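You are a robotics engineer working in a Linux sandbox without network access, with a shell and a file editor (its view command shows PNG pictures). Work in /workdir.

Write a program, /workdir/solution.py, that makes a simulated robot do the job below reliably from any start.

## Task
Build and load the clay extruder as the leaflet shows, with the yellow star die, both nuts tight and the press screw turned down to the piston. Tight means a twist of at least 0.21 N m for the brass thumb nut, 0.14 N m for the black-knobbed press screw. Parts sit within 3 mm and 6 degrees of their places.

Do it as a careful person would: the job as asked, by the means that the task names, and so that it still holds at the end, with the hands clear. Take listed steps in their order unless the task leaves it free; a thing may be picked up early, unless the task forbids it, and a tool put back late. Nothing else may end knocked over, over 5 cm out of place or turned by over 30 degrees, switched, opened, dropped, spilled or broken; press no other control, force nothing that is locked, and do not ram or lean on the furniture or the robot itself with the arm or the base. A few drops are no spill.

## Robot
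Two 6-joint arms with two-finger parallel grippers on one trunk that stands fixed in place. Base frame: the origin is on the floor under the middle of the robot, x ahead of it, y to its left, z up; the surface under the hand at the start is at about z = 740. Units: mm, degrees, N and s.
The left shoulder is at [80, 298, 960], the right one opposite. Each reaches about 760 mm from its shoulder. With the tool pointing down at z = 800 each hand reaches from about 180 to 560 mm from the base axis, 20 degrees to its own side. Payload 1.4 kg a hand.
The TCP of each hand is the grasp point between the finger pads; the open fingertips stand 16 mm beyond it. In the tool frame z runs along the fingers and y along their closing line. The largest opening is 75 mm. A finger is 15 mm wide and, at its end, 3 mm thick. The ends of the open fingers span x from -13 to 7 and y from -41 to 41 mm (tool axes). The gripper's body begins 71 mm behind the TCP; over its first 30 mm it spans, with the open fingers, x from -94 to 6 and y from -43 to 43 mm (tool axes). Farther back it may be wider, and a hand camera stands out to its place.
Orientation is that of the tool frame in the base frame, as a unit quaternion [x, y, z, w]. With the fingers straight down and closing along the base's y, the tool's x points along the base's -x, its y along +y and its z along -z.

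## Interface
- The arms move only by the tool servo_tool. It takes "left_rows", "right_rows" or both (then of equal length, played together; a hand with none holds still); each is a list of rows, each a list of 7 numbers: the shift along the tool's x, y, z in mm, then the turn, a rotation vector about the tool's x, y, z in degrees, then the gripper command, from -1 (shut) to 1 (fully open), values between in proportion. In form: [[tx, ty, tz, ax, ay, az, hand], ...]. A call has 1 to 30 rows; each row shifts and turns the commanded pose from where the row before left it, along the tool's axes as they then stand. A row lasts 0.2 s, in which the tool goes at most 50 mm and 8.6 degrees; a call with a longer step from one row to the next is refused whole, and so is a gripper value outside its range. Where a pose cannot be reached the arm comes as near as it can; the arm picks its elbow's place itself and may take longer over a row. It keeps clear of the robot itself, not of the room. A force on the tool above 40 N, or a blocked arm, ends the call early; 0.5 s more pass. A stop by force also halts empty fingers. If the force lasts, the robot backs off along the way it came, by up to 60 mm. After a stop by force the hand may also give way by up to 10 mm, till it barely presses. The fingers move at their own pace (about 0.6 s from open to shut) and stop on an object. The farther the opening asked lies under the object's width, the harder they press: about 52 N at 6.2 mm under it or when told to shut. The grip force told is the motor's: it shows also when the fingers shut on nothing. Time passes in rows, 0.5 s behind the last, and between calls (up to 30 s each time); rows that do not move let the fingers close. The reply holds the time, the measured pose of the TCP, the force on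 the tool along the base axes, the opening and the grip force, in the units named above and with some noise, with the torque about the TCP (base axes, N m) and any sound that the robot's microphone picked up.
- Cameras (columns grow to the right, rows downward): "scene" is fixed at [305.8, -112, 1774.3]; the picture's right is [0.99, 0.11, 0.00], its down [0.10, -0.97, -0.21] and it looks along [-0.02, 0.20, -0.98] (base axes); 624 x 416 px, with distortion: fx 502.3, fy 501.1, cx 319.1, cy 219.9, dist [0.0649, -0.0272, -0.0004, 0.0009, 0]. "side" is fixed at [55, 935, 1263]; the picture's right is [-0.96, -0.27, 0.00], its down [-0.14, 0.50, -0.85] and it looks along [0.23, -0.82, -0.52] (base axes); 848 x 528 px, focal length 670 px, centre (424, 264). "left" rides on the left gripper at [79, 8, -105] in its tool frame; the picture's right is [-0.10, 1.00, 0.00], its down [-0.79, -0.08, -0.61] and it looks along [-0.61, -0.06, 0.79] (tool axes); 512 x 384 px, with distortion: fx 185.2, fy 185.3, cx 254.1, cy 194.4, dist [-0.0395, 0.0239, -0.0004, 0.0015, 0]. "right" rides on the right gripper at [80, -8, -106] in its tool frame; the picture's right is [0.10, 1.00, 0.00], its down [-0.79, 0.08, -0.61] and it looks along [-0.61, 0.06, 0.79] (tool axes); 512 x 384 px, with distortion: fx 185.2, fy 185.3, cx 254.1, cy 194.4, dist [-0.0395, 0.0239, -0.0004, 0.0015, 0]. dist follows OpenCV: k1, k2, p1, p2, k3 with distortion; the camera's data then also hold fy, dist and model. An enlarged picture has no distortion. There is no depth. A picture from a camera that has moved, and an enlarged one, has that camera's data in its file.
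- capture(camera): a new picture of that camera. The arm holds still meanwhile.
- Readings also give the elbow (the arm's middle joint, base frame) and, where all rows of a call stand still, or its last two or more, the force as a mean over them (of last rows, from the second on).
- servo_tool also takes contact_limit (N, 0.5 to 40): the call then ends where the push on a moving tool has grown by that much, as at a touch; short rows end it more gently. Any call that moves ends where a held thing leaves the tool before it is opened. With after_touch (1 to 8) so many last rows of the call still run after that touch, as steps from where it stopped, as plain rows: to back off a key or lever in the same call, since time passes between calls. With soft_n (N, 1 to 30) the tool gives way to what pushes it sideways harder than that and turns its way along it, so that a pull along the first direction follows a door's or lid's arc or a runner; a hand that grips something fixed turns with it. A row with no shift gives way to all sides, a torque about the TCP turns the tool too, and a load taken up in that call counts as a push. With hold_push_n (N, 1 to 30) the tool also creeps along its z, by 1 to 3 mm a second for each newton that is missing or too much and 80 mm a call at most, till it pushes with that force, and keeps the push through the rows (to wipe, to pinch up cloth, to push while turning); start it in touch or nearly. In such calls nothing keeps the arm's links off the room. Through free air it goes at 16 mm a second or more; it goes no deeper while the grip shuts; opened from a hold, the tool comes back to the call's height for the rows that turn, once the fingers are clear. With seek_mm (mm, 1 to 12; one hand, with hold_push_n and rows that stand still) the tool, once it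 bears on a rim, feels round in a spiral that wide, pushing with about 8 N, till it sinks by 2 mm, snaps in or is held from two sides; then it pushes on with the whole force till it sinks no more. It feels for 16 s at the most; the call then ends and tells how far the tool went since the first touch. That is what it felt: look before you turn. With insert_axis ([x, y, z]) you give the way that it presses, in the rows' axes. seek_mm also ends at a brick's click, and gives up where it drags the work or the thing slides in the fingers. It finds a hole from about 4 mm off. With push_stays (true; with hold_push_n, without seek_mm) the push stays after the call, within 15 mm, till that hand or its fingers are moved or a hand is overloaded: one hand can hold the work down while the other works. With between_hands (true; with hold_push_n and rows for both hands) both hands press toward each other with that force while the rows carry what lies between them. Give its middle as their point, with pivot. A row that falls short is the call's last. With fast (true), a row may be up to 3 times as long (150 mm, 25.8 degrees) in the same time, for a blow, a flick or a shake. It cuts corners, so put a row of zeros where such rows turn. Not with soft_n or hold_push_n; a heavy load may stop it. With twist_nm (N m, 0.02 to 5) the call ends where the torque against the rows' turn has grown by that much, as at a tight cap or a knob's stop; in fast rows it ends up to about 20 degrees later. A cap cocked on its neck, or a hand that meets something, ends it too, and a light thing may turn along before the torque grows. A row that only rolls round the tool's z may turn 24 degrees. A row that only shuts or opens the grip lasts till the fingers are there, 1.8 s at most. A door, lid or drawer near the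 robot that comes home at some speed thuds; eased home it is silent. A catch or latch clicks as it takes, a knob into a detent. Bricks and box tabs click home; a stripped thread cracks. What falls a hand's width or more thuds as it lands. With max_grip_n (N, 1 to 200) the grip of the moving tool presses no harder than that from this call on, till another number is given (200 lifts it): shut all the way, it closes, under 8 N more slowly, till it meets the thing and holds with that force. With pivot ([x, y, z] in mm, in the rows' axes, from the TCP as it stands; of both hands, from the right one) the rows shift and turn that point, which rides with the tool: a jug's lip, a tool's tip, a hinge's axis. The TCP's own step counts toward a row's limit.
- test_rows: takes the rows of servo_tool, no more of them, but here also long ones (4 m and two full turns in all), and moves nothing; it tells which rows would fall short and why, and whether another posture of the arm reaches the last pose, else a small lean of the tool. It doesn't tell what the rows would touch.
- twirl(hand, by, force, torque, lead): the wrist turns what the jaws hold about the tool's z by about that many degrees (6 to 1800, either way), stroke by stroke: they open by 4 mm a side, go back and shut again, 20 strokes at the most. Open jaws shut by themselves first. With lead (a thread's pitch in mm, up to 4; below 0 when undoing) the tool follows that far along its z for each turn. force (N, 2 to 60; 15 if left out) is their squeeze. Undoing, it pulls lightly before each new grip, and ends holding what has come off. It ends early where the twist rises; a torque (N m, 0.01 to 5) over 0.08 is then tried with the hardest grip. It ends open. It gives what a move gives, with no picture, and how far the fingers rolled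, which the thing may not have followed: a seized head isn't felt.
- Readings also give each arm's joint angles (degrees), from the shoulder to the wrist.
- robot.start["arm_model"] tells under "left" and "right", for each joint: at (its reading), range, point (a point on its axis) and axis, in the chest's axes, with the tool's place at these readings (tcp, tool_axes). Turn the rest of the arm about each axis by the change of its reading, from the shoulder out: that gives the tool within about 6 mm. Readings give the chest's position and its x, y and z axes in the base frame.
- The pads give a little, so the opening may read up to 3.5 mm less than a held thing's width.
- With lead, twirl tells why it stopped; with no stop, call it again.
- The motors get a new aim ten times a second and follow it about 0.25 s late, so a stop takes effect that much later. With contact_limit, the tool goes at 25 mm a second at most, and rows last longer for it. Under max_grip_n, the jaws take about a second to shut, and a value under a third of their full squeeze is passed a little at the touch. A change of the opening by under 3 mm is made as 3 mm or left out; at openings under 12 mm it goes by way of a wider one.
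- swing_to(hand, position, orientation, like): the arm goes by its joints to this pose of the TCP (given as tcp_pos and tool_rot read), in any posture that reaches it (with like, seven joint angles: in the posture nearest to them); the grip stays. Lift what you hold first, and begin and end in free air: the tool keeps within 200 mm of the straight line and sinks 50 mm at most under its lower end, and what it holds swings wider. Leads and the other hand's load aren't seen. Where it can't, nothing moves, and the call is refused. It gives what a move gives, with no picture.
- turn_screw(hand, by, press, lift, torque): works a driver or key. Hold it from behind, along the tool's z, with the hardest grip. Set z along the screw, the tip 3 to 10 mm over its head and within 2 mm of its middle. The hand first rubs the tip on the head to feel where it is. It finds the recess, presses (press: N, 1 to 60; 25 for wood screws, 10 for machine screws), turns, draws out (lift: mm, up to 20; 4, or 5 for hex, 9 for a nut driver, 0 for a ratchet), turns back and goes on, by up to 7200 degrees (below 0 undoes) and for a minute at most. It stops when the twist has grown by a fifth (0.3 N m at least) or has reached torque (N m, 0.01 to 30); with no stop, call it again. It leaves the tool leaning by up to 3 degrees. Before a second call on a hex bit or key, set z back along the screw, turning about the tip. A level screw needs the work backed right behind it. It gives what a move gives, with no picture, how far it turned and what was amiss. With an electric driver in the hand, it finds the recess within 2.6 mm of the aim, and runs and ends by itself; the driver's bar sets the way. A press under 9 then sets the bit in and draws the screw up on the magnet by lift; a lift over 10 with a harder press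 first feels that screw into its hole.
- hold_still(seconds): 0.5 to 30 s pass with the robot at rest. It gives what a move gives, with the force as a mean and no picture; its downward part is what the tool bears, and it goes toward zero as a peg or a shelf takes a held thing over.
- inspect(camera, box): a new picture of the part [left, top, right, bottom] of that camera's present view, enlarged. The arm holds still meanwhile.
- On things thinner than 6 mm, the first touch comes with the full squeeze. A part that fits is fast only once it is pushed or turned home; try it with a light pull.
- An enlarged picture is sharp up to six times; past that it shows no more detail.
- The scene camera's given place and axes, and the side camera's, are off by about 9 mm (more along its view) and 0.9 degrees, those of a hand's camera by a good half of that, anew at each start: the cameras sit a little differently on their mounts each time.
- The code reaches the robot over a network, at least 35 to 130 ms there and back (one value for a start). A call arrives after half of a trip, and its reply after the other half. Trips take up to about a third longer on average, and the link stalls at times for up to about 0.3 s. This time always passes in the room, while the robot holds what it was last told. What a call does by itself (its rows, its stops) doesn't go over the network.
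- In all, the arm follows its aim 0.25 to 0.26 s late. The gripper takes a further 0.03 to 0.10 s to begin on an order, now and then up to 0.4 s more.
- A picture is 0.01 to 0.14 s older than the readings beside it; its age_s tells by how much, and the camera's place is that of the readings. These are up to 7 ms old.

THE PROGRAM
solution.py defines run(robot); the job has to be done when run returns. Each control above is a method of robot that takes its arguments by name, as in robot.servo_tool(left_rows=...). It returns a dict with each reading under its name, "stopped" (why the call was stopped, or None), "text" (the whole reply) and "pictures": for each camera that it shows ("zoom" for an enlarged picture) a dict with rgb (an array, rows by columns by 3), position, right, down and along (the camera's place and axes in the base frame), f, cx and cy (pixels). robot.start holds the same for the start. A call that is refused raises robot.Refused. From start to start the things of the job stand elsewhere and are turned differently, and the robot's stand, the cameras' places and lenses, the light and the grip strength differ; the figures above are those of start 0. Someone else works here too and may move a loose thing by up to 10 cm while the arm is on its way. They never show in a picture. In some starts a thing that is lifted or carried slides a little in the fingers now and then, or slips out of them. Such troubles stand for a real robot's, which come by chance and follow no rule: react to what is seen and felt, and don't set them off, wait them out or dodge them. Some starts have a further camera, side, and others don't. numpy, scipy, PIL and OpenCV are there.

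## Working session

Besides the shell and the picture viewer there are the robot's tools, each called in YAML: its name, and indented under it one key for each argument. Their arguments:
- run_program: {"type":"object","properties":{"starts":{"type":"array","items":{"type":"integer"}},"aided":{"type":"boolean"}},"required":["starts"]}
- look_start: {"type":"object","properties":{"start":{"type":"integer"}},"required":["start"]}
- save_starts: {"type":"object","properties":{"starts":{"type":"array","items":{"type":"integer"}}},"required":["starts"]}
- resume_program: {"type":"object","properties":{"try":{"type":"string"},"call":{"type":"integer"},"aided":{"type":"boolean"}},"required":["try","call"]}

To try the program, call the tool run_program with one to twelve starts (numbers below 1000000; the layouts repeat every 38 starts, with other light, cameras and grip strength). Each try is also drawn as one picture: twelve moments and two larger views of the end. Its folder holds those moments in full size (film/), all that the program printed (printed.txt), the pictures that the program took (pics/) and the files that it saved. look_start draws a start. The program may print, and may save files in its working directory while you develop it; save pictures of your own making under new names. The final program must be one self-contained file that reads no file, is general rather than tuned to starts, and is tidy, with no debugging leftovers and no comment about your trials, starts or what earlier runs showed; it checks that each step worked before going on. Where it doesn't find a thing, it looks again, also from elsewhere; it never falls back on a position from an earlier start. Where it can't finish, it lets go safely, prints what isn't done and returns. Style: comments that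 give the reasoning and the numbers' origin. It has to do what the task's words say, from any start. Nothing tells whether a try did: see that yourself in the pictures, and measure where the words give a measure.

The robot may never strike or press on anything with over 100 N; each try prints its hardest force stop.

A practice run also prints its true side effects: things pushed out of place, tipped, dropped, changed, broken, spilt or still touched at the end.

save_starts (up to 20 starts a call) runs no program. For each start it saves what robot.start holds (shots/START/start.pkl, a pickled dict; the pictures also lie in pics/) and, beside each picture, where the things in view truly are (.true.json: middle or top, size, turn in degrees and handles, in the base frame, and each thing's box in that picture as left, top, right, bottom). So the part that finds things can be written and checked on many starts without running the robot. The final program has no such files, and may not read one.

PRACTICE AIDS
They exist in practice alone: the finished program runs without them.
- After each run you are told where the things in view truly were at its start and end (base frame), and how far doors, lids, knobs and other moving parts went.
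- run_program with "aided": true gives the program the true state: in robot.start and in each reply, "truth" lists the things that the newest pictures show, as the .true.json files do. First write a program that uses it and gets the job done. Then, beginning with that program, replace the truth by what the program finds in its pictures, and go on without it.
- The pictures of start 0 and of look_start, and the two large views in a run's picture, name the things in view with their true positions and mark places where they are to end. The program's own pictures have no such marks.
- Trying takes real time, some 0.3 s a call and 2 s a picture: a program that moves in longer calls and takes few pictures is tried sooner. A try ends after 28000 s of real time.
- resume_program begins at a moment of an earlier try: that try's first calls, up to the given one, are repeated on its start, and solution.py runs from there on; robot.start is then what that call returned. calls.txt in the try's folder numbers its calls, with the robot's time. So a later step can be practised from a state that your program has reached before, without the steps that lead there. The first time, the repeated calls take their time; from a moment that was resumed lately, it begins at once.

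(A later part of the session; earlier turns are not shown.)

```bash
cd /workdir && cat src/00_head.py src/10_poses.py src/20_shapes.py
```

```text
"""Builds and loads the clay extruder in the leaflet's order.

The scene camera finds the parts roughly. Each hand camera is calibrated on the
stand and its board, and then measures each part before it is gripped, in the
fingers and at its seat, by fitting the part's edges to enlarged pictures.

Lengths are in mm, angles in degrees. Poses are 4 x 4 matrices in the stand's
frame unless said otherwise: its origin lies on the board under the middle of
the stand, z points up and y along the line of the two rods.
"""
from collections import namedtuple
from functools import cached_property, lru_cache
from itertools import product

import cv2
import numpy as np
from scipy.spatial.transform import Rotation


# ---------------------------------------------------------------------- poses

def pose(axes=np.eye(3), at=(0, 0, 0)):
    T = np.eye(4)
    T[:3, :3], T[:3, 3] = axes, at
    return T


def shift(x=0, y=0, z=0):
    return pose(at=(x, y, z))


def turn(i, j, degrees):
    """The turn that takes axis i toward axis j."""
    T = np.eye(4)
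    T[i, i] = T[j, j] = np.cos(np.radians(degrees))
    T[j, i] = np.sin(np.radians(degrees))
    T[i, j] = -T[j, i]
    return T


def Rx(degrees):
    return turn(1, 2, degrees)


def Ry(degrees):
    return turn(2, 0, degrees)


def Rz(degrees):
    return turn(0, 1, degrees)


def inv(T):
    return pose(T[:3, :3].T, -T[:3, :3].T @ T[:3, 3])


def apply(T, points):
    return np.asarray(points, float) @ T[:3, :3].T + T[:3, 3]


def twist(x):
    """The pose, or stack of poses, for a shift and a rotation vector."""
    x = np.asarray(x, float)
    T = np.zeros(x.shape[:-1] + (4, 4))
    T[..., :3, :3] = Rotation.from_rotvec(x[..., 3:], degrees=True).as_matrix()
    T[..., :3, 3], T[..., 3, 3] = x[..., :3], 1
    return T


def untwist(T):
    return np.r_[T[:3, 3], Rotation.from_matrix(T[:3, :3]).as_rotvec(degrees=True)]


def adjoint(T):
    """Carries a small twist from T's own frame into its parent's frame."""
    A = np.zeros((6, 6))
    A[:3, :3] = A[3:, 3:] = T[:3, :3]
    A[:3, 3:] = np.radians(np.cross(np.eye(3), T[:3, 3])) @ T[:3, :3]
    return A


def carried(cov, T):
    return adjoint(T) @ cov @ adjoint(T).T


def spread(*sigmas):
    """The covariance of a twist: six sigmas, or one each for shift and turn."""
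    return np.diag(np.square(np.repeat(sigmas, 6 // len(sigmas)), dtype=float))


def norm(v):
    return np.linalg.norm(v, axis=-1)


def lean(T):
    """How far T's z axis is from pointing straight up."""
    return np.degrees(np.arccos(np.clip(T[2, 2], -1, 1)))


def heading(T):
    return np.degrees(np.arctan2(T[1, 0] - T[0, 1], T[0, 0] + T[1, 1]))


# --------------------------------------------------------------------- shapes

class Box:
    def __init__(self, half_x, half_y, bottom, top, x=0, y=0):
        self.low = np.array([x - half_x, y - half_y, bottom], float)
        self.high = np.array([x + half_x, y + half_y, top], float)

    def span(self, start, way):
        """How far along each ray the solid begins and ends."""
        a, b = (self.low - start) / way, (self.high - start) / way
        return np.minimum(a, b).max(1), np.maximum(a, b).min(1)

    def distance(self, points):
        d = np.maximum(self.low - points, points - self.high)
        return norm(np.maximum(d, 0)) + np.minimum(d.max(1), 0)


class Cylinder(Box):
    def __init__(self, radius, bottom, top, x=0, y=0):
        super().__init__(radius, radius, bottom, top, x, y)
        self.radius, self.axis = radius, np.array([x, y], float)

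    def span(self, start, way):
        off, flat = start[:, :2] - self.axis, way[:, :2]
        a, b = (flat ** 2).sum(1), (off * flat).sum(1)
        root = np.sqrt(np.maximum(b * b - a * ((off ** 2).sum(1) - self.radius ** 2), 0))
        low, high = ((z[2] - start[:, 2]) / way[:, 2] for z in (self.low, self.high))
        return (np.maximum((-b - root) / a, np.minimum(low, high)),
                np.minimum((-b + root) / a, np.maximum(low, high)))

    def distance(self, points):
        out = np.hypot(*(points[:, :2] - self.axis).T) - self.radius
        up = np.maximum(self.low[2] - points[:, 2], points[:, 2] - self.high[2])
        return np.hypot(np.maximum(out, 0), np.maximum(up, 0)) + np.minimum(np.maximum(out, up), 0)


class Shape:
    """Solids, which block the view and the hand, and the edges that a picture shows.

    An edge point is a row of place, direction and weight; the weight is lower
    for edges that shadows and reflections often spoil.
    """

    def __init__(self, *solids, holes=()):
        self.solids, self.holes = solids, holes
        self.fixed, self.walls, self.rims = np.zeros((0, 7)), [], []
        self.low = np.min([s.low for s in solids], 0)
        self.high = np.max([s.high for s in solids], 0)
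        self.corners = np.array(np.meshgrid(*zip(self.low, self.high))).reshape(3, 8).T
        self.middle, self.reach = (self.low + self.high) / 2, norm(self.high - self.low) / 2

    def curve(self, points, ways, weight=1):
        rows = np.c_[points, ways / norm(ways)[:, None], np.full(len(points), weight)]
        self.fixed = np.vstack([self.fixed, rows])
        return self

    def line(self, a, b, weight=1):
        way = np.subtract(b, a)
        n = int(np.clip(norm(way) / 4, 3, 30))
        return self.curve(a + np.outer((np.arange(n) + .5) / n, way), np.tile(way, (n, 1)), weight)

    def rectangle(self, half_x, half_y, z, x=0, y=0, weight=1):
        ends = [(x + half_x * i, y + half_y * j, z) for i, j in ((1, 1), (-1, 1), (-1, -1), (1, -1))]
        for k in range(4):
            self.line(ends[k], ends[k - 1], weight)
        return self

    def circle(self, radius, z, x=0, y=0, weight=1):
        a = np.linspace(0, 2 * np.pi, 48 if radius > 12 else 24, endpoint=False)
        points = np.c_[x + radius * np.cos(a), y + radius * np.sin(a), z + 0 * a]
        return self.curve(points, np.c_[-np.sin(a), np.cos(a), 0 * a], weight)

    def wall(self, radius, bottom, top, x=0, y=0, weight=1):
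        """A round wall, whose two outlines depend on where it is seen from."""
        n = int(np.clip((top - bottom) / 3, 3, 20))
        self.walls.append((x, y, radius, bottom + (top - bottom) * (np.arange(n) + .5) / n, weight))
        return self

    def rim(self, points, face):
        """A closed edge of a black thing, which shows well only where it is the outline.
        Face is 1 if the flat side next to it looks up, and -1 if down."""
        ways = np.roll(points, -1, 0) - np.roll(points, 1, 0)
        self.rims.append((slice(len(self.fixed), len(self.fixed) + len(points)), face))
        return self.curve(points, ways)

    def edges(self, eye):
        rows = [self.fixed.copy()]
        for span, face in self.rims:
            rim = rows[0][span]
            toward = eye - rim[:, :3]
            rim[:, 6] *= np.where((toward * rim[:, :3])[:, :2].sum(1) * face * toward[:, 2] < 0, 1, .1)
        for x, y, radius, heights, weight in self.walls:
            toward = np.arctan2(eye[1] - y, eye[0] - x)
            aside = np.arccos(min(radius / (np.hypot(eye[0] - x, eye[1] - y) + 1e-9), 1))
            for a in (toward + aside, toward - aside) if aside > .5 else ():
                row = [x + radius * np.cos(a), y + radius * np.sin(a), 0, 0, 0, 1, weight]
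                rows.append(row + np.outer(heights, np.eye(7)[2]))
        return np.vstack(rows)

    def hides(self, points, eye):
        """Which points lie behind more than a graze of the solids."""
        length = norm(eye - points)
        way = (eye - points) / length[:, None] + 1e-9
        inside = np.zeros(len(points))
        for solid in self.solids:
            a, b = solid.span(points, way)
            a, b = np.maximum(a, 0), np.minimum(b, length)
            inside += np.maximum(b - a, 0)
            for hole in self.holes:
                c, d = hole.span(points, way)
                inside -= np.maximum(np.minimum(d, b) - np.maximum(c, a), 0)
        return inside > 1.5

    def distance(self, points):
        return np.min([solid.distance(points) for solid in self.solids], 0)

    @cached_property
    def skin(self):
        """Points all over the outside, to test it against other things."""
        points = [self.fixed[:, :3]]
        for x, y, radius, heights, _ in self.walls:
            a, z = (g.ravel() for g in np.meshgrid(np.arange(12) * np.pi / 6, heights[::2]))
            points.append(np.c_[x + radius * np.cos(a), y + radius * np.sin(a), z])
        return np.vstack(points)


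class Thing:
    """A shape at a place."""

    def __init__(self, shape, place=np.eye(4)):
        self.shape, self.place = shape, place

    @property
    def middle(self):
        return apply(self.place, self.shape.middle)

    def surround(self, margin):
        corners = self.shape.corners
        return apply(self.place, corners + margin * np.sign(corners - self.shape.middle))

    def distance(self, points):
        return self.shape.distance(apply(inv(self.place), points))


class Group:
    """Things that are fitted as one, in the frame of the first."""

    def __init__(self, *things):
        self.members = [(thing.shape, inv(things[0].place) @ thing.place) for thing in things]
        self.middle, self.reach = things[0].shape.middle, things[0].shape.reach

    def edges(self, eye):
        rows = [(shape.edges(apply(inv(at), eye)), at) for shape, at in self.members]
        return np.vstack([np.c_[apply(at, e[:, :3]), e[:, 3:6] @ at[:3, :3].T, e[:, 6]] for e, at in rows])

    def hides(self, points, eye):
        return np.any([shape.hides(apply(inv(at), points), apply(inv(at), eye)) for shape, at in self.members], 0)


# All sizes below were measured by fitting these models to enlarged pictures.
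TABLE = -12                     # the board is 12 thick
BOARD = Box(150, 380, TABLE, 0, x=-45)
BLOCK = Box(30, 30, 0, 30, x=45, y=-200)
RODS, ROD_TOP, ROD_NECK = (57, -57), 151.1, 134.3     # a rod is thinner above its neck


def stand_shape():
    posts = [Cylinder(r, z0, z1, y=y) for y in RODS for r, z0, z1 in ((8.9, 12, 42), (3.8, 42, 151))]
    s = Shape(Box(48, 85, 0, 12), *posts)
    s.rectangle(48, 85, 12).rectangle(48, 85, 0, weight=.3).rectangle(26, 26, 12, weight=.5)
    for y in RODS:
        s.circle(9, 42, y=y).wall(9, 17, 42, y=y, weight=.3)
        s.wall(3.9, 42, 137, y=y).wall(3.9, 137, 149, y=y).circle(3.05, ROD_TOP, y=y, weight=.5)
    return s


def bench_shape():
    """The board with its wooden block, and the stand where it is at the start."""
    stand = stand_shape()
    s = Shape(BLOCK, *stand.solids)
    s.fixed, s.walls = stand.fixed, stand.walls
    s.rectangle(150, 380, 0, x=-45, weight=.7)
    return s.rectangle(30, 30, 30, 45, -200, weight=.5).circle(6.45, 30, 45, -200)


def tile_shape():
    s = Shape(Box(24.9, 24.9, .9, 11.1), Box(24.1, 24.1, 0, 12))      # its edges are rounded
    for half, z in ((24.1, 0), (24.9, .9), (24.9, 11.1), (24.1, 12)):
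        s.rectangle(half, half, z, weight=.7)
    return s


def holder_shape():
    s = Shape(Box(72, 29, 0, 12), holes=(Cylinder(23.7, 8, 12), Cylinder(15, 0, 8)))
    s.rectangle(72, 29, 12).rectangle(72, 29, 0, weight=.4)
    s.circle(23.7, 12).circle(23.7, 8, weight=.4).circle(15, 8).circle(15, 0, weight=.4)
    for x in RODS:
        s.circle(4.7, 12, x).circle(4.7, 0, x)
    return s


def puck_shape(radius, height, inset, rise):
    """A cylinder whose rims are chamfered by inset and rise."""
    s = Shape(Cylinder(radius, rise, height - rise), Cylinder(radius - inset, 0, rise),
              Cylinder(radius - inset, height - rise, height))
    for face, rim in ((0, rise), (height, height - rise)):
        s.circle(radius - inset, face, weight=.7).circle(radius, rim, weight=.7)
    return s.wall(radius, rise, height - rise)


def barrel_shape():
    s = Shape(Cylinder(27.5, 0, 60), holes=(Cylinder(20, 9, 60), Cylinder(23.7, 0, 9)))
    s.circle(27.5, 60).circle(20, 60).wall(27.5, 9, 60).circle(27.8, 8.1).circle(27.8, 2.1)
    return s.circle(27.5, 0, weight=.4).circle(23.7, 0)


def spacer_shape():
    s = Shape(Cylinder(7.8, 0, 74)).wall(7.8, 0, 74)
    return s.circle(7.8, 74).circle(4.3, 74).circle(7.8, 0).circle(4.3, 0)


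def yoke_shape():
    s = Shape(Box(72, 18, 0, 10), Cylinder(12.7, 10, 15))
    s.rectangle(72, 18, 10).rectangle(72, 18, 0, weight=.4)
    s.circle(12.7, 15).circle(12.7, 10, weight=.5).circle(6.3, 15).circle(6.3, 0)
    for x in RODS:
        s.circle(4.55, 10, x).circle(4.55, 0, x)
    return s


def nut_shape():
    s = Shape(Cylinder(14.5, 5, 15), Cylinder(7.5, 0, 5)).wall(14.5, 5, 15).wall(7.5, 0, 5)
    s.circle(14.5, 15).circle(14.5, 5, weight=.6).circle(4.25, 15)
    return s.circle(7.5, 0).circle(7.5, 5).circle(4.7, 0)


def screw_shape():
    s = Shape(Cylinder(20.5, 57.7, 72), Cylinder(5, 0, 53), Cylinder(11, 53, 57.7))
    s.wall(5.4, 2, 52).circle(3.7, 0, weight=.3).circle(9, 53.2, weight=.3).wall(22.3, 57.7, 69.5)
    a = np.arange(60) * np.pi / 30
    out, along = np.c_[np.cos(a), np.sin(a), 0 * a], np.c_[-np.sin(a), np.cos(a), 0 * a]
    for z in 3.3 + 4 * np.arange(12):       # the thread's crests
        s.curve(5.5 * out[::6] + (0, 0, z), along[::6], .7)
    for z, radius, face in ((72, 18.7, 1), (69.5, 21.7, 1), (57.7, 21.7, -1)):      # the six-lobed knob
        s.rim((radius + 1.3 * np.cos(6 * a))[:, None] * out + (0, 0, z), face)
    return s


STAND, BENCH = stand_shape(), bench_shape()
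GROUND = Thing(Shape(BOARD, Box(900, 900, TABLE - 50, TABLE)))
# The leaflet is an A3 card that leans back by 30 degrees; its origin is the middle of its foot.
LEAFLET = Shape(Box(152, 210, -6, 0, x=152)).rectangle(152, 210, 0, x=152)
LEAFLET_LEAN = Ry(-60.3)
# The slab that the arms stand on, in the robot's base frame.
PLATFORM = Shape(Box(121, 435, 790, 862, x=40))
```

```bash
cd /workdir && cat src/30_vision.py
```

```text
# --------------------------------------------------------------- edge fitting

Fit = namedtuple("Fit", "pose cov score count")


class View:
    """One picture and its lens."""

    def __init__(self, picture):
        self.rgb = np.ascontiguousarray(np.asarray(picture["rgb"])[..., :3])
        self.size = np.array(self.rgb.shape[1::-1])
        self.f = float(picture["f"])
        self.centre = np.array([picture["cx"], picture["cy"]]) - .5   # pixel middles are whole here
        # The root evens out the contrast between dark and bright regions.
        self.tone = np.sqrt(cv2.GaussianBlur(self.rgb.astype(np.float32), (0, 0), .8) + 10)
        self.maps = {}

    def project(self, points):
        return points[..., :2] / np.maximum(points[..., 2:], 1) * self.f + self.centre

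    def shows(self, pixels):
        inside = (pixels > 2) & (pixels < self.size - 3)
        return inside[..., 0] & inside[..., 1]

    def sample(self, image, pixels):
        flat = pixels.reshape(len(pixels), -1, 2).astype(np.float32)
        values = cv2.remap(image, flat, None, cv2.INTER_LINEAR, borderMode=cv2.BORDER_REPLICATE)
        return values.reshape(*pixels.shape[:-1], -1)

    def edge_maps(self, blur):
        """For eight directions, how clear an edge runs near each pixel (0 to 1)."""
        if blur not in self.maps:
            image = cv2.GaussianBlur(self.tone, (0, 0), blur / 2)
            gx, gy = (cv2.Sobel(image, cv2.CV_32F, *d) / 4 for d in ((1, 0), (0, 1)))
            xx, xy, yy = (cv2.transform(g, np.ones((1, 3))) for g in (gx * gx, gx * gy, gy * gy))
            maps = []
            for a in np.arange(8) * np.pi / 4:
                excess = (xx - yy) * float(np.cos(a)) + xy * float(2 * np.sin(a))
                clear = np.maximum(excess, 0)
                clear /= clear + (xx + yy - excess) / 2 + 1 / blur
                maps.append(cv2.GaussianBlur(clear, (0, 0), blur * .7))
            self.maps[blur] = np.array(maps)
        return self.maps[blur]

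    def rate(self, poses, edges, blur):
        """How well the edges meet those of the picture, for each of many poses."""
        axes = poses[:, :3, :3].transpose(0, 2, 1)
        points = edges[:, :3] @ axes + poses[:, None, :3, 3]
        pixels = self.project(points)
        ways = self.project(points + .1 * edges[:, 3:6] @ axes) - pixels
        across = np.round(np.arctan2(ways[..., 0], -ways[..., 1]) * 8 / np.pi).astype(int) % 8
        at = np.clip(np.round(pixels).astype(int), 0, self.size - 1)
        values = np.where(self.shows(pixels), self.edge_maps(blur)[across, at[..., 1], at[..., 0]], .1)
        return values @ edges[:, 6] / edges[:, 6].sum()

    def steps(self, T, edges, reach):
        """The steps of colour across each edge point: their offsets (px), how clear
        they are, and how the point's own offset changes with a twist of T."""
        points, ways = apply(T, edges[:, :3]), edges[:, 3:6] @ T[:3, :3].T
        pixels = self.project(points)
        along = self.project(points + .1 * ways) - pixels
        along /= norm(along)[:, None] + 1e-12
        across = np.c_[-along[:, 1], along[:, 0]]
        offsets = np.arange(-reach - 1., reach + 2)
        grid = (pixels[:, None, None] + offsets[:, None, None] * across[:, None, None]
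                + np.array([-1.5, 0, 1.5])[:, None] * along[:, None, None])
        colours = self.sample(self.tone, grid).mean(2)
        slope = norm(colours[:, 2:] - colours[:, :-2])
        before, here, after = slope[:, :-2], slope[:, 1:-1], slope[:, 2:]
        peak = (here >= before) & (here > after)
        between = peak * (before - after) / np.minimum(2 * (before - 2 * here + after), -1e-6)
        depth = points[:, 2:]
        pull = self.f / depth * np.c_[across, -(across * points[:, :2] / depth).sum(1)] @ T[:3, :3]
        jacobian = np.c_[pull, np.radians(np.cross(edges[:, :3], pull))]
        return offsets[2:-2] + between, peak * here ** 2 / (here ** 2 + 1), jacobian


class Sight:
    """Pictures from one place of a camera, and the things that may stand in the way.

    Poses of shapes are in the camera's frame in visible, search and fit.
    """

    def __init__(self, views, camera, doubt, hiders):
        self.views, self.camera, self.doubt, self.hiders = views, camera, doubt, hiders

    def visible(self, shape, T, but=None):
        edges = shape.edges(inv(T)[:3, 3])
        points = apply(T, edges[:, :3])
        keep = (points[:, 2] > 20) & np.any([v.shows(v.project(points)) for v in self.views], 0)
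        world = inv(self.camera)
        others = [(h.shape, world @ h.place) for h in self.hiders if h is not but]
        for other, at in [(shape, T)] + others:
            rays = points[keep] / norm(points[keep])[:, None]
            if (norm(np.cross(rays, apply(at, other.middle))) < other.reach).any():
                local = inv(at)
                keep[keep] = ~other.hides(apply(local, points[keep]), local[:3, 3])
        return edges[keep]

    def search(self, shape, guess, cov, but=None, tries=1500):
        """The merit and pose of the best of many random poses about the guess, narrowed down in rounds."""
        view, random = self.views[0], np.random.default_rng(0)
        edges = self.visible(shape, guess, but)
        edges = random.permutation(edges[view.shows(view.project(apply(guess, edges[:, :3])))])[:140]
        if len(edges) < 8:
            return 0, guess
        root = np.linalg.cholesky(cov)
        draws = np.vstack([np.zeros(6), random.normal(size=(tries, 6))])
        for blur, scatter in ((5, .3), (3, .15), (2, .07), (2, 0)):
            merit = view.rate(guess @ twist(draws @ root.T), edges, blur) - .002 * norm(draws) ** 2
            best = draws[np.argsort(-merit)[:tries // 50]]
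            draws = np.repeat(best, 25, 0)
            draws = np.vstack([best, draws + scatter * random.normal(size=draws.shape)])
        return merit.max(), guess @ twist(root @ best[0])

    def fit(self, shape, guess, cov, start=None, but=None, widths=(4, 2.5, 1.5, 1, 1)):
        """Draws the shape's edges onto the nearest steps of colour, ever more choosily.

        The score is the share of the edge points that end on a clear step.
        """
        T, prior = guess if start is None else start, np.linalg.inv(cov)
        for width in widths:
            edges = self.visible(shape, T, but)
            shown = [edges[v.shows(v.project(apply(T, edges[:, :3])))] for v in self.views]
            weight = np.vstack(shown)[:, 6]
            if len(weight) < 8:
                return Fit(guess, cov, 0, 0)
            found = [v.steps(T, e, int(3 * width + 2)) for v, e in zip(self.views, shown) if len(e)]
            offsets, clear, jacobian = (np.vstack(part) for part in zip(*found))
            gone, step = untwist(inv(guess) @ T), np.zeros(6)
            for _ in range(4):
                miss = offsets - (jacobian @ step)[:, None]
                share = clear * np.exp(-.5 * (miss / width) ** 2)
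                total = share.sum(1)
                trust = weight * total / (total + .25) / (2 * width) ** 2
                information = jacobian.T @ (jacobian * trust[:, None]) + prior
                pull = jacobian.T @ (trust * (share * miss).sum(1) / (total + 1e-9))
                step += np.linalg.solve(information, pull - prior @ (gone + step))
            T = T @ twist(step)
        return Fit(T, np.linalg.inv(information), weight @ share.max(1) / weight.sum(), weight.sum())

    def find(self, shape, guess, cov, but=None, wide=False):
        """Fits a shape in the stand's frame; cov is the doubt about the guess in its own axes.

        Blur makes a thing look some tenths of a mm too large or small, so that part
        of its seeming distance is taken for an illusion and removed again.
        """
        guess = inv(self.camera) @ guess
        cov = cov + carried(self.doubt, inv(guess))
        ray = np.r_[shape.middle - inv(guess)[:3, 3], 0, 0, 0] * .35 / shape.reach
        loose = cov + np.outer(ray, ray)
        fits = [self.fit(shape, guess, loose, guess, but)]
        if wide:
            start = self.search(shape, guess, loose, but)[1]
            fits += [self.fit(shape, guess, loose, start, but, widths) for widths in ((4, 2.5, 1.5, 1), (1.5, 1, 1))]
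        best = max(fits, key=lambda found: found.score)
        moved = cov @ np.linalg.solve(loose, untwist(inv(guess) @ best.pose))
        return best._replace(pose=self.camera @ guess @ twist(moved))

    def find_camera(self, wide=False):
        """Fits the bench, before anything is touched, and so tells where the camera truly is."""
        found = self.find(BENCH, np.eye(4), spread(.01, .001), wide=wide)
        camera = inv(found.pose) @ self.camera
        return found._replace(pose=camera, cov=carried(found.cov, inv(camera)))


def camera_place(picture):
    """Where the robot believes the camera to be, in its base frame."""
    axes = np.array([picture["right"], picture["down"], picture["along"]], float).T
    return pose(Rotation.from_matrix(axes).as_matrix(), picture["position"])


def zoom(robot, name, points=None, margin=1.15):
    """A picture without distortion of these points (camera's frame), or of the whole view."""
    lens = robot.start["pictures"][name]
    size = np.array(np.shape(lens["rgb"])[1::-1])
    low, high = np.zeros(2), size
    if points is not None:
        pixels = points[:, :2] / np.maximum(points[:, 2:], 20) * lens["f"] + [lens["cx"], lens["cy"]]
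        low, high = np.clip(pixels.min(0), 0, size), np.clip(pixels.max(0), 0, size)
        half = size / 2 * np.clip(margin * ((high - low) / size).max(), 1 / 6, 1)
        middle = np.clip((low + high) / 2, half, size - half)
        low, high = middle - half, middle + half
    box = [int(round(v)) for v in (*low, *high)]
    return View(robot.inspect(camera=name, box=box)["pictures"]["zoom"])
```

```bash
cd /workdir && cat src/40_arm.py src/45_hand.py
```

```text
# ------------------------------------------------------------------- the arms

# The links' lengths and the joints' ranges are those of robot.start["arm_model"].
SHOULDERS = {"left": shift(60, 300, 960), "right": shift(60, -300, 960)}
UPPER, FORE, WRIST, HAND = 264, (245, 0, 60), 74, (-44, 0, -166.3)
LOWEST = np.array([-140, -88, -66, -178, -88, -118.])   # the elbow is straight at -76
HIGHEST = np.array([140, 118, 85, -2, 88, 118.])
DOWN = Ry(180)
PADS = (0, 0, 10)       # the middle of the finger pads, in the tool's frame


def links(q):
    """The frames of the six joints and of the tool, from the shoulder's frame."""
    frames = [Rz(q[0])]
    for step in (shift(20) @ Ry(q[1]), shift(z=UPPER) @ Ry(q[2]), shift(*FORE) @ Ry(q[3]),
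                 shift(z=-WRIST) @ Rx(q[4]), Rz(q[5]), shift(*HAND) @ DOWN):
        frames.append(frames[-1] @ step)
    return np.array(frames)


def joint_axes(frames):
    return frames[np.arange(6), :3, [2, 1, 1, 1, 0, 2]]


def jacobian_at(frames, T):
    """The twist of T, in its own axes, for a degree of each joint."""
    axes = joint_axes(frames)
    sweep = np.radians(np.cross(axes, T[:3, 3] - frames[:6, :3, 3]))
    return np.c_[sweep @ T[:3, :3], axes @ T[:3, :3]].T


def joints_for(T):
    """The joint angles for a tool pose or a stack of them; not a number beyond reach."""
    axes = T[..., :3, :3] @ DOWN[:3, :3]
    wrist = T[..., :3, 3] - axes @ HAND
    swing = np.arctan2(wrist[..., 1], wrist[..., 0])
    c, s = np.cos(swing)[..., None], np.sin(swing)[..., None]
    out, side = c * axes[..., 0, :] + s * axes[..., 1, :], c * axes[..., 1, :] - s * axes[..., 0, :]
    pitch = np.arctan2(out[..., 2], axes[..., 2, 2])
    x = norm(wrist[..., :2]) - 20 + WRIST * np.sin(pitch)
    z = wrist[..., 2] + WRIST * np.cos(pitch)
    fore = norm(FORE)
    cosine = (x * x + z * z - UPPER ** 2 - fore ** 2) / (2 * UPPER * fore)
    bend = np.arccos(np.where(abs(cosine) < 1, cosine, np.nan))
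    shoulder = np.arctan2(x, z) - np.arctan2(fore * np.sin(bend), UPPER + fore * cosine)
    elbow = bend - np.arctan2(FORE[0], FORE[2])
    return np.degrees(np.stack([swing, shoulder, elbow, pitch - shoulder - elbow,
                                -np.arcsin(np.clip(side[..., 2], -1, 1)),
                                np.arctan2(side[..., 0], side[..., 1])], -1))


def room(q):
    """How far the joints are from the nearest end of their ranges; negative beyond reach."""
    return np.nan_to_num(np.minimum(q - LOWEST, HIGHEST - q).min(-1), nan=-99)


def weight_torques(frames):
    """The torques (N m) of the links' weight, from rough masses (kg) of an arm of this size."""
    at, axes = frames[:, :3, 3], joint_axes(frames)
    masses = np.array([1.3, 1, .45, .4, .35, .6])
    places = np.array([(at[1] + at[2]) / 2, (at[2] + at[3]) / 2, at[3], at[4],
                       *apply(frames[6], [(-44, 0, -130), (-35, 0, -75)])])
    borne = np.array([2, 3, 3, 4, 5, 6]) > np.arange(6)[:, None]
    moments = (borne * masses) @ places - (borne @ masses)[:, None] * at[:6]
    return (np.cross(moments, [0, 0, -9.81e-3]) * axes).sum(1)


class Calibration:
    """Where an arm truly is for given readings.

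    Five groups of six numbers explain the difference to about 0.3 mm: the joints'
    zero errors, their sag per N m of weight, their flex per degree that they trail
    the command, and twists of the shoulder and of the camera on its mount.
    """
    USUAL = np.r_[np.zeros(6), 0, .04, 0, .3, .7, 0, .35, .06, .04, .06, .22, .15, np.zeros(12)]
    SIGMA = np.r_[np.full(6, 2.5), .01, .03, .03, .25, .4, .1, .12, .05, .05, .08, .1, .1,
                  15, 15, 15, 1.2, 1.2, 1.2, 6, 6, 8, .6, .6, .6]
    REST = spread(.35, .08)     # what the model leaves unexplained at the camera

    def __init__(self, shoulder, mount):
        self.given_shoulder, self.given_mount = shoulder, mount
        self.values, self.cov = self.USUAL.copy(), np.diag(self.SIGMA ** 2)
        self.records = []
        self.update()

    def update(self):
        self.zero, self.sag, self.flex, at_shoulder, at_mount = self.values.reshape(5, 6)
        self.shoulder = self.given_shoulder @ twist(at_shoulder)
        self.mount = self.given_mount @ twist(at_mount)

    def error(self, q, trail):
        return self.zero + self.sag * weight_torques(links(q)) + self.flex * trail

    def frames(self, q, trail):
        return self.shoulder @ links(q + self.error(q, trail))

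    def camera(self, q, trail):
        """The camera's pose, and its twist for a unit of each value."""
        frames = self.frames(q, trail)
        camera = frames[6] @ self.mount
        joints = jacobian_at(frames, camera)
        return camera, np.hstack([joints, joints * weight_torques(links(q)), joints * trail,
                                  adjoint(inv(camera) @ self.shoulder), np.eye(6)])

    def learn(self, q, trail, camera, information):
        """Adds a measured camera pose and solves again, distrusting those that disagree."""
        information = information @ np.linalg.inv(np.eye(6) + self.REST @ information)
        self.records.append((q, trail, camera, information))
        for attempt in range(3):
            total = np.diag(self.SIGMA ** -2.)
            pull = total @ (self.USUAL - self.values)
            for q, trail, camera, information in self.records:
                model, slopes = self.camera(q, trail)
                miss = untwist(inv(model) @ camera)
                weight = 1 / (1 + (miss @ information @ miss) / 30) if attempt else 1
                total += weight * slopes.T @ information @ slopes
                pull += weight * slopes.T @ information @ miss
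            self.cov = np.linalg.inv(total)
            self.values = self.values + self.cov @ pull
            self.update()


class Arm:
    """One arm, steered by its joint readings so that the true tool gets where it should."""

    # How far (degrees) friction leaves each joint behind its command, as measured in free air.
    FRICTION = np.array([.2, .65, .45, .5, .45, .45])
    STIFFNESS = np.array([80, 80, 80, 10, 10, 10])      # N m a radian, measured under a known weight

    def __init__(self, robot, name):
        self.robot, self.name = robot, name
        self.read(robot.start)
        self.command, self.opening, self.held = self.q.copy(), 75., None
        read_tool = SHOULDERS[name] @ links(self.q)[6]
        mount = inv(read_tool) @ camera_place(robot.start["pictures"][name])
        self.model = Calibration(SHOULDERS[name], mount)
        self.lag = np.array([-self.FRICTION, self.FRICTION])    # after a move down, and up

    def read(self, reply):
        """Blends the joint and tool readings, which are rounded in different ways."""
        self.reply = {key[len(self.name) + 1:]: v for key, v in reply.items() if key.startswith(self.name)}
        j, side = self.reply["joint angles"], 1 if self.name == "left" else -1
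        q = np.array([-side * j[0], j[1], j[3] - 90, j[4] - 90, side * (j[5] - 90), side * j[6]])
        frames = SHOULDERS[self.name] @ links(q)
        tool = pose(Rotation.from_quat(self.reply["tool_rot"]).as_matrix(), self.reply["tcp_pos"])
        noise = np.repeat([.1, .06], 3)
        slopes = jacobian_at(frames, frames[6]) / noise[:, None]
        miss = untwist(inv(frames[6]) @ tool) / noise
        self.q = q + np.linalg.solve(slopes.T @ slopes + np.eye(6) / .04 ** 2, slopes.T @ miss)

    @property
    def width(self):
        return self.reply["grip_width"]

    def grips(self, width):
        """Whether the shut fingers hold something that wide; the pads give by up to 3.5 mm."""
        return -3.5 < self.width - width < 2

    @property
    def trail(self):
        return self.q - self.command

    @property
    def tool(self):
        return self.model.frames(self.q, self.trail)[6]

    def rough_joints(self, T):
        return joints_for(inv(self.model.shoulder) @ T) - self.model.zero

    def joints(self, T):
        """The readings at which the true tool is at T."""
        q = self.rough_joints(T)
        if room(q) < -3:
            raise Setback("a pose is out of reach")
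        return q + self.model.zero - self.model.error(q, self.trail)

    def send(self, commands, **options):
        """Plays one row for each set of joint commands."""
        grip = float(np.clip(self.opening / 37.5 - 1, -1, 1))
        for first in range(0, len(commands), 30):
            batch = commands[first:first + 30]
            tools = [links(q)[6] for q in (self.command, *batch)]
            rows = [[*map(float, untwist(inv(a) @ b)), grip] for a, b in zip(tools, tools[1:])]
            try:
                reply = self.robot.servo_tool(**{self.name + "_rows": rows}, **options)
            except self.robot.Refused as refusal:
                raise Setback(f"a move was refused: {refusal}") from None
            self.read(reply)
            self.command = np.array(batch[-1])
            if reply["stopped"]:
                self.command = self.q.copy()
                raise Setback(f"the {self.name} arm was stopped: {reply['stopped']}")

    def bend(self, q, force, at):
        """How far the command must lead for a force at a point given in the tool's frame."""
        frames = self.model.shoulder @ links(q)
        slopes = jacobian_at(frames, pose(at=apply(frames[6], at)))[:3]
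        return np.degrees(np.degrees(slopes.T @ force) / 1000 / self.STIFFNESS)

    def lead(self, q, step):
        """The command that ends a step of the joints at q, against friction and the load.

        Every move comes with a tremor of some tenths of a degree. A joint that is to
        stay is commanded to the middle of its friction band, where that can't shift it.
        """
        share = np.clip(step / .3, -1, 1) * np.where(abs(step) > 1, 1, .85)
        command = q + self.lag.mean(0) + share * (self.lag[1] - self.lag[0]) / 2
        return command + self.bend(q, (0, 0, self.held.kind.weight), self.held.middle) if self.held else command

    def follow(self, waypoints, pace=35, push=0, **options):
        """Goes through the waypoints (readings) at a pace in mm a row, eased in and out."""
        steps = np.diff([self.q, *waypoints], axis=0)
        path = [self.command] + [self.lead(q, step) + self.bend(q, (0, 0, -push), PADS)
                                 for q, step in zip(waypoints, steps)]
        fine = np.vstack([np.linspace(a, b, int(abs(b - a).max() / 2) + 1, endpoint=False)
                          for a, b in zip(path, path[1:])] + [path[-1]])
        tools = [links(q)[6] for q in fine]
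        moves = np.array([untwist(inv(a) @ b) for a, b in zip(tools, tools[1:])])
        effort = np.maximum(norm(moves[:, :3]) / pace, norm(moves[:, 3:]) / np.clip(pace / 2, 3, 7))
        done = np.r_[0, np.cumsum(effort + 1e-9)]
        n = int(np.ceil(done[-1] + min(2, 2 * done[-1])))
        speed = np.minimum(np.minimum(np.arange(n), np.arange(n)[::-1]) + 1, 3)
        at = np.cumsum(speed) / speed.sum() * done[-1]
        self.send(np.transpose([np.interp(at, done, column) for column in fine.T]), **options)

    def go(self, goal, pace=35):
        """One move through free air, from which the joints' present friction is learnt."""
        step = goal - self.q
        self.follow([goal], pace)
        if norm((links(goal) - links(self.q))[6, :3, 3]) > 16:
            say('   BLOCKED goal', goal, 'q', self.q, 'command', self.command, 'lag', self.lag.ravel())
            raise Setback(f"something is in the {self.name} hand's way")
        short = np.clip(goal - self.q, -1, 1)
        far = abs(step) > 1
        self.lag += short * np.where(far, np.where([step < 0, step > 0], .55, .15), .25)
        band = np.clip((self.lag[1] - self.lag[0]) / 2, .4 * self.FRICTION, 2 * self.FRICTION)
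        self.lag = np.clip(self.lag.mean(0), -2, 2) + [-band, band]

    def axes_at(self, T):
        """Level axes at T, with x along the arm's reach, in which direction it is least exact."""
        way = (T - self.model.shoulder)[:2, 3]
        return shift(*T[:3, 3]) @ Rz(np.degrees(np.arctan2(way[1], way[0])))

    def settle(self, T, within, point=np.eye(4), tries=6):
        """Corrects until the point (a pose in the tool's frame) is where T puts it: within
        so much along the reach, across it and in height, and turned by less than a degree."""
        scale = 1 / np.r_[within, 1.5, 1.5, 1]
        for attempt in range(tries + 1):
            here = self.axes_at(self.tool @ point)
            miss = untwist(inv(here) @ T @ inv(self.tool) @ here) * scale
            if norm(miss) < 1 or attempt == tries:
                break
            goal = self.joints(T)
            if norm(miss / scale) < 6:
                slopes = jacobian_at(self.model.frames(self.q, self.trail), here)
                goal = self.q + fewest_steps(slopes * scale[:, None], miss)
            self.go(goal, pace=12)
        say('    settled', attempt, miss / scale)
        return norm(miss) < 1

    def bear(self, T, force, at, rows=3):
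        """Moves in touch with something: to T, pushing with the force at a point of the tool's frame."""
        goal = self.joints(T)
        command = self.lead(goal, goal - self.q) + self.bend(goal, force, at)
        self.send(np.linspace(self.command, command, rows + 1)[1:])

    def twist_on(self, point, step):
        """The clockwise torque (N m) that the hand puts on an upright axis through the point.

        The joints are springs, so their lag tells it more finely than the force reading.
        """
        slopes = jacobian_at(self.model.frames(self.q, self.trail), pose(at=point))
        slopes[:3] = np.degrees(slopes[:3]) / 1000
        lag = np.radians(self.lead(self.q, step) - self.command)
        compliance = slopes.T / self.STIFFNESS[:, None] / np.radians(.3)
        prior = np.diag(np.array([3, 3, 3, .08, .08, 2]) ** -2.)
        return np.linalg.solve(compliance.T @ compliance + prior, compliance.T @ lag / np.radians(.3))

    def relax(self):
        """Takes away what push is left, so that the hand stays put when it lets go."""
        self.send(np.linspace(self.command, self.q + self.lag.mean(0), 3)[1:])

    def grip(self, opening, **options):
        self.opening = opening
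        self.send([self.command], **options)

    def look(self, hiders, *regions):
        """Pictures of the regions: each some points, or None for the whole view."""
        camera, slopes = self.model.camera(self.q, self.trail)
        doubt = 3 * (slopes @ self.model.cov @ slopes.T + self.model.REST)
        views = [zoom(self.robot, self.name, r if r is None else apply(inv(camera), r)) for r in regions]
        return Sight(views, camera, doubt, [*hiders, Thing(finger_shape(round(self.width)), self.tool)])


def fewest_steps(slopes, miss):
    """Joint steps that remove most of a miss. Each joint that moves stops a little
    off (the sigmas below, in degrees), so only those worth that risk take part."""
    risk = norm(slopes.T * np.array([.08, .2, .25, .2, .12, .15])[:, None]) ** 2
    best, least = np.zeros(6), np.inf
    for subset in range(1, 64):
        used = np.array([subset >> j & 1 for j in range(6)], bool)
        A = slopes[:, used]
        step = np.linalg.solve(A.T @ A + np.diag(risk[used]), A.T @ miss)
        cost = norm(miss - A @ step) ** 2 + risk[used] @ (1 + step ** 2)
        if cost < least and abs(step).min() > .06:
            best, least = np.zeros(6), cost
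            best[used] = step
    return best


class Setback(Exception):
    """A step did not go as planned; the job looks again and tries anew."""



class Stuck(Setback):
    """The hand or its load does not come free."""

# ------------------------------------------------------------ the hand's bulk

# A finger is a wedge, measured in pictures (tool axes): at each z, its back edge's x and its thickness.
FINGER_Z = (-67, -60, -52, -48, -38, -20, 1, 15.7)
FINGER_BACK = (-97, -97, -97, -80, -60, -40, -20, -6.5)
FINGER_THICK = (25, 25, 22, 21, 17.5, 11, 7, 3)
FINGER_FRONT = 6.3


@lru_cache
def finger_shape(width):
    """Both fingers as stacks of boxes, a little too large, for what they hide."""
    boxes = []
    for z0, z1 in ((-60, -40), (-40, -20), (-20, -2), (-2, 8), (8, 17.5)):
        back, thick = np.interp(z0, FINGER_Z, FINGER_BACK) - 1, np.interp(z0, FINGER_Z, FINGER_THICK) + 2
        front = FINGER_FRONT + 1.5
        boxes += [Box((front - back) / 2, thick / 2, z0, z1, (front + back) / 2, y * (width + thick - 2) / 2)
                  for y in (-1, 1)]
    return Shape(*boxes)


def ball_grid(xs, ys, zs, radius):
    points = np.array(np.meshgrid(xs, ys, zs)).reshape(3, -1).T
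    return np.c_[points, np.full(len(points), radius)]


@lru_cache
def hand_balls(width):
    """The hand as balls (x, y, z, radius) in the tool's frame; the fingers' are mere points."""
    balls = []
    for z in np.linspace(FINGER_Z[0], FINGER_Z[-1], 21):
        back, thick = np.interp(z, FINGER_Z, FINGER_BACK), np.interp(z, FINGER_Z, FINGER_THICK)
        xs = np.linspace(back, FINGER_FRONT, int((FINGER_FRONT - back) / 6) + 2)
        for side in (-1, 1):
            balls.append(ball_grid(xs, side * (width / 2 + thick), z, 0))
            balls.append(ball_grid(xs[[0, -1]], side * (width / 2 + thick * np.array([0, .33, .67])), z, 0))
            balls.append(ball_grid(xs[1:-1:2], side * width / 2, z, 0))
    balls += [ball_grid(np.linspace(-87, 1, 10), np.linspace(-35, 35, 8), (-68, -78), 8),   # body
              ball_grid(-44, 0, np.linspace(-95, -185, 7), 31),                             # motor
              ball_grid(-80, (-12, 12), (-90, -105), 14),                                   # its plug
              ball_grid(np.linspace(-10, 75, 10), (-4, 4), -121, 8),                        # stalk
              ball_grid(88, (-8, 8), -116, 28)]                                             # camera
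    return np.vstack(balls)


def arm_balls(frames, width):
    """The hand, the wrist's motors and the forearm as balls, for the arm's true frames."""
    hand = hand_balls(round(width))
    wrist = [apply(frames[4], (68, 0, 0)), *np.linspace(frames[2, :3, 3], frames[3, :3, 3], 5),
             frames[4, :3, 3]]
    return np.vstack([np.c_[apply(frames[6], hand[:, :3]), hand[:, 3]], np.c_[wrist, np.full(7, 45)]])


def clearance(balls, things, enough=30):
    """The least gap between the balls and the things, counted up to enough."""
    points, radii = balls[:, :3], balls[:, 3]
    least = enough
    for thing in things:
        corners = apply(thing.place, thing.shape.corners)
        outside = np.maximum(corners.min(0) - points, points - corners.max(0))
        near = np.maximum(np.maximum(outside[:, 0], outside[:, 1]), outside[:, 2]) - radii < least
        if near.any():
            least = min(least, (thing.distance(points[near]) - radii[near]).min())
    return least
```

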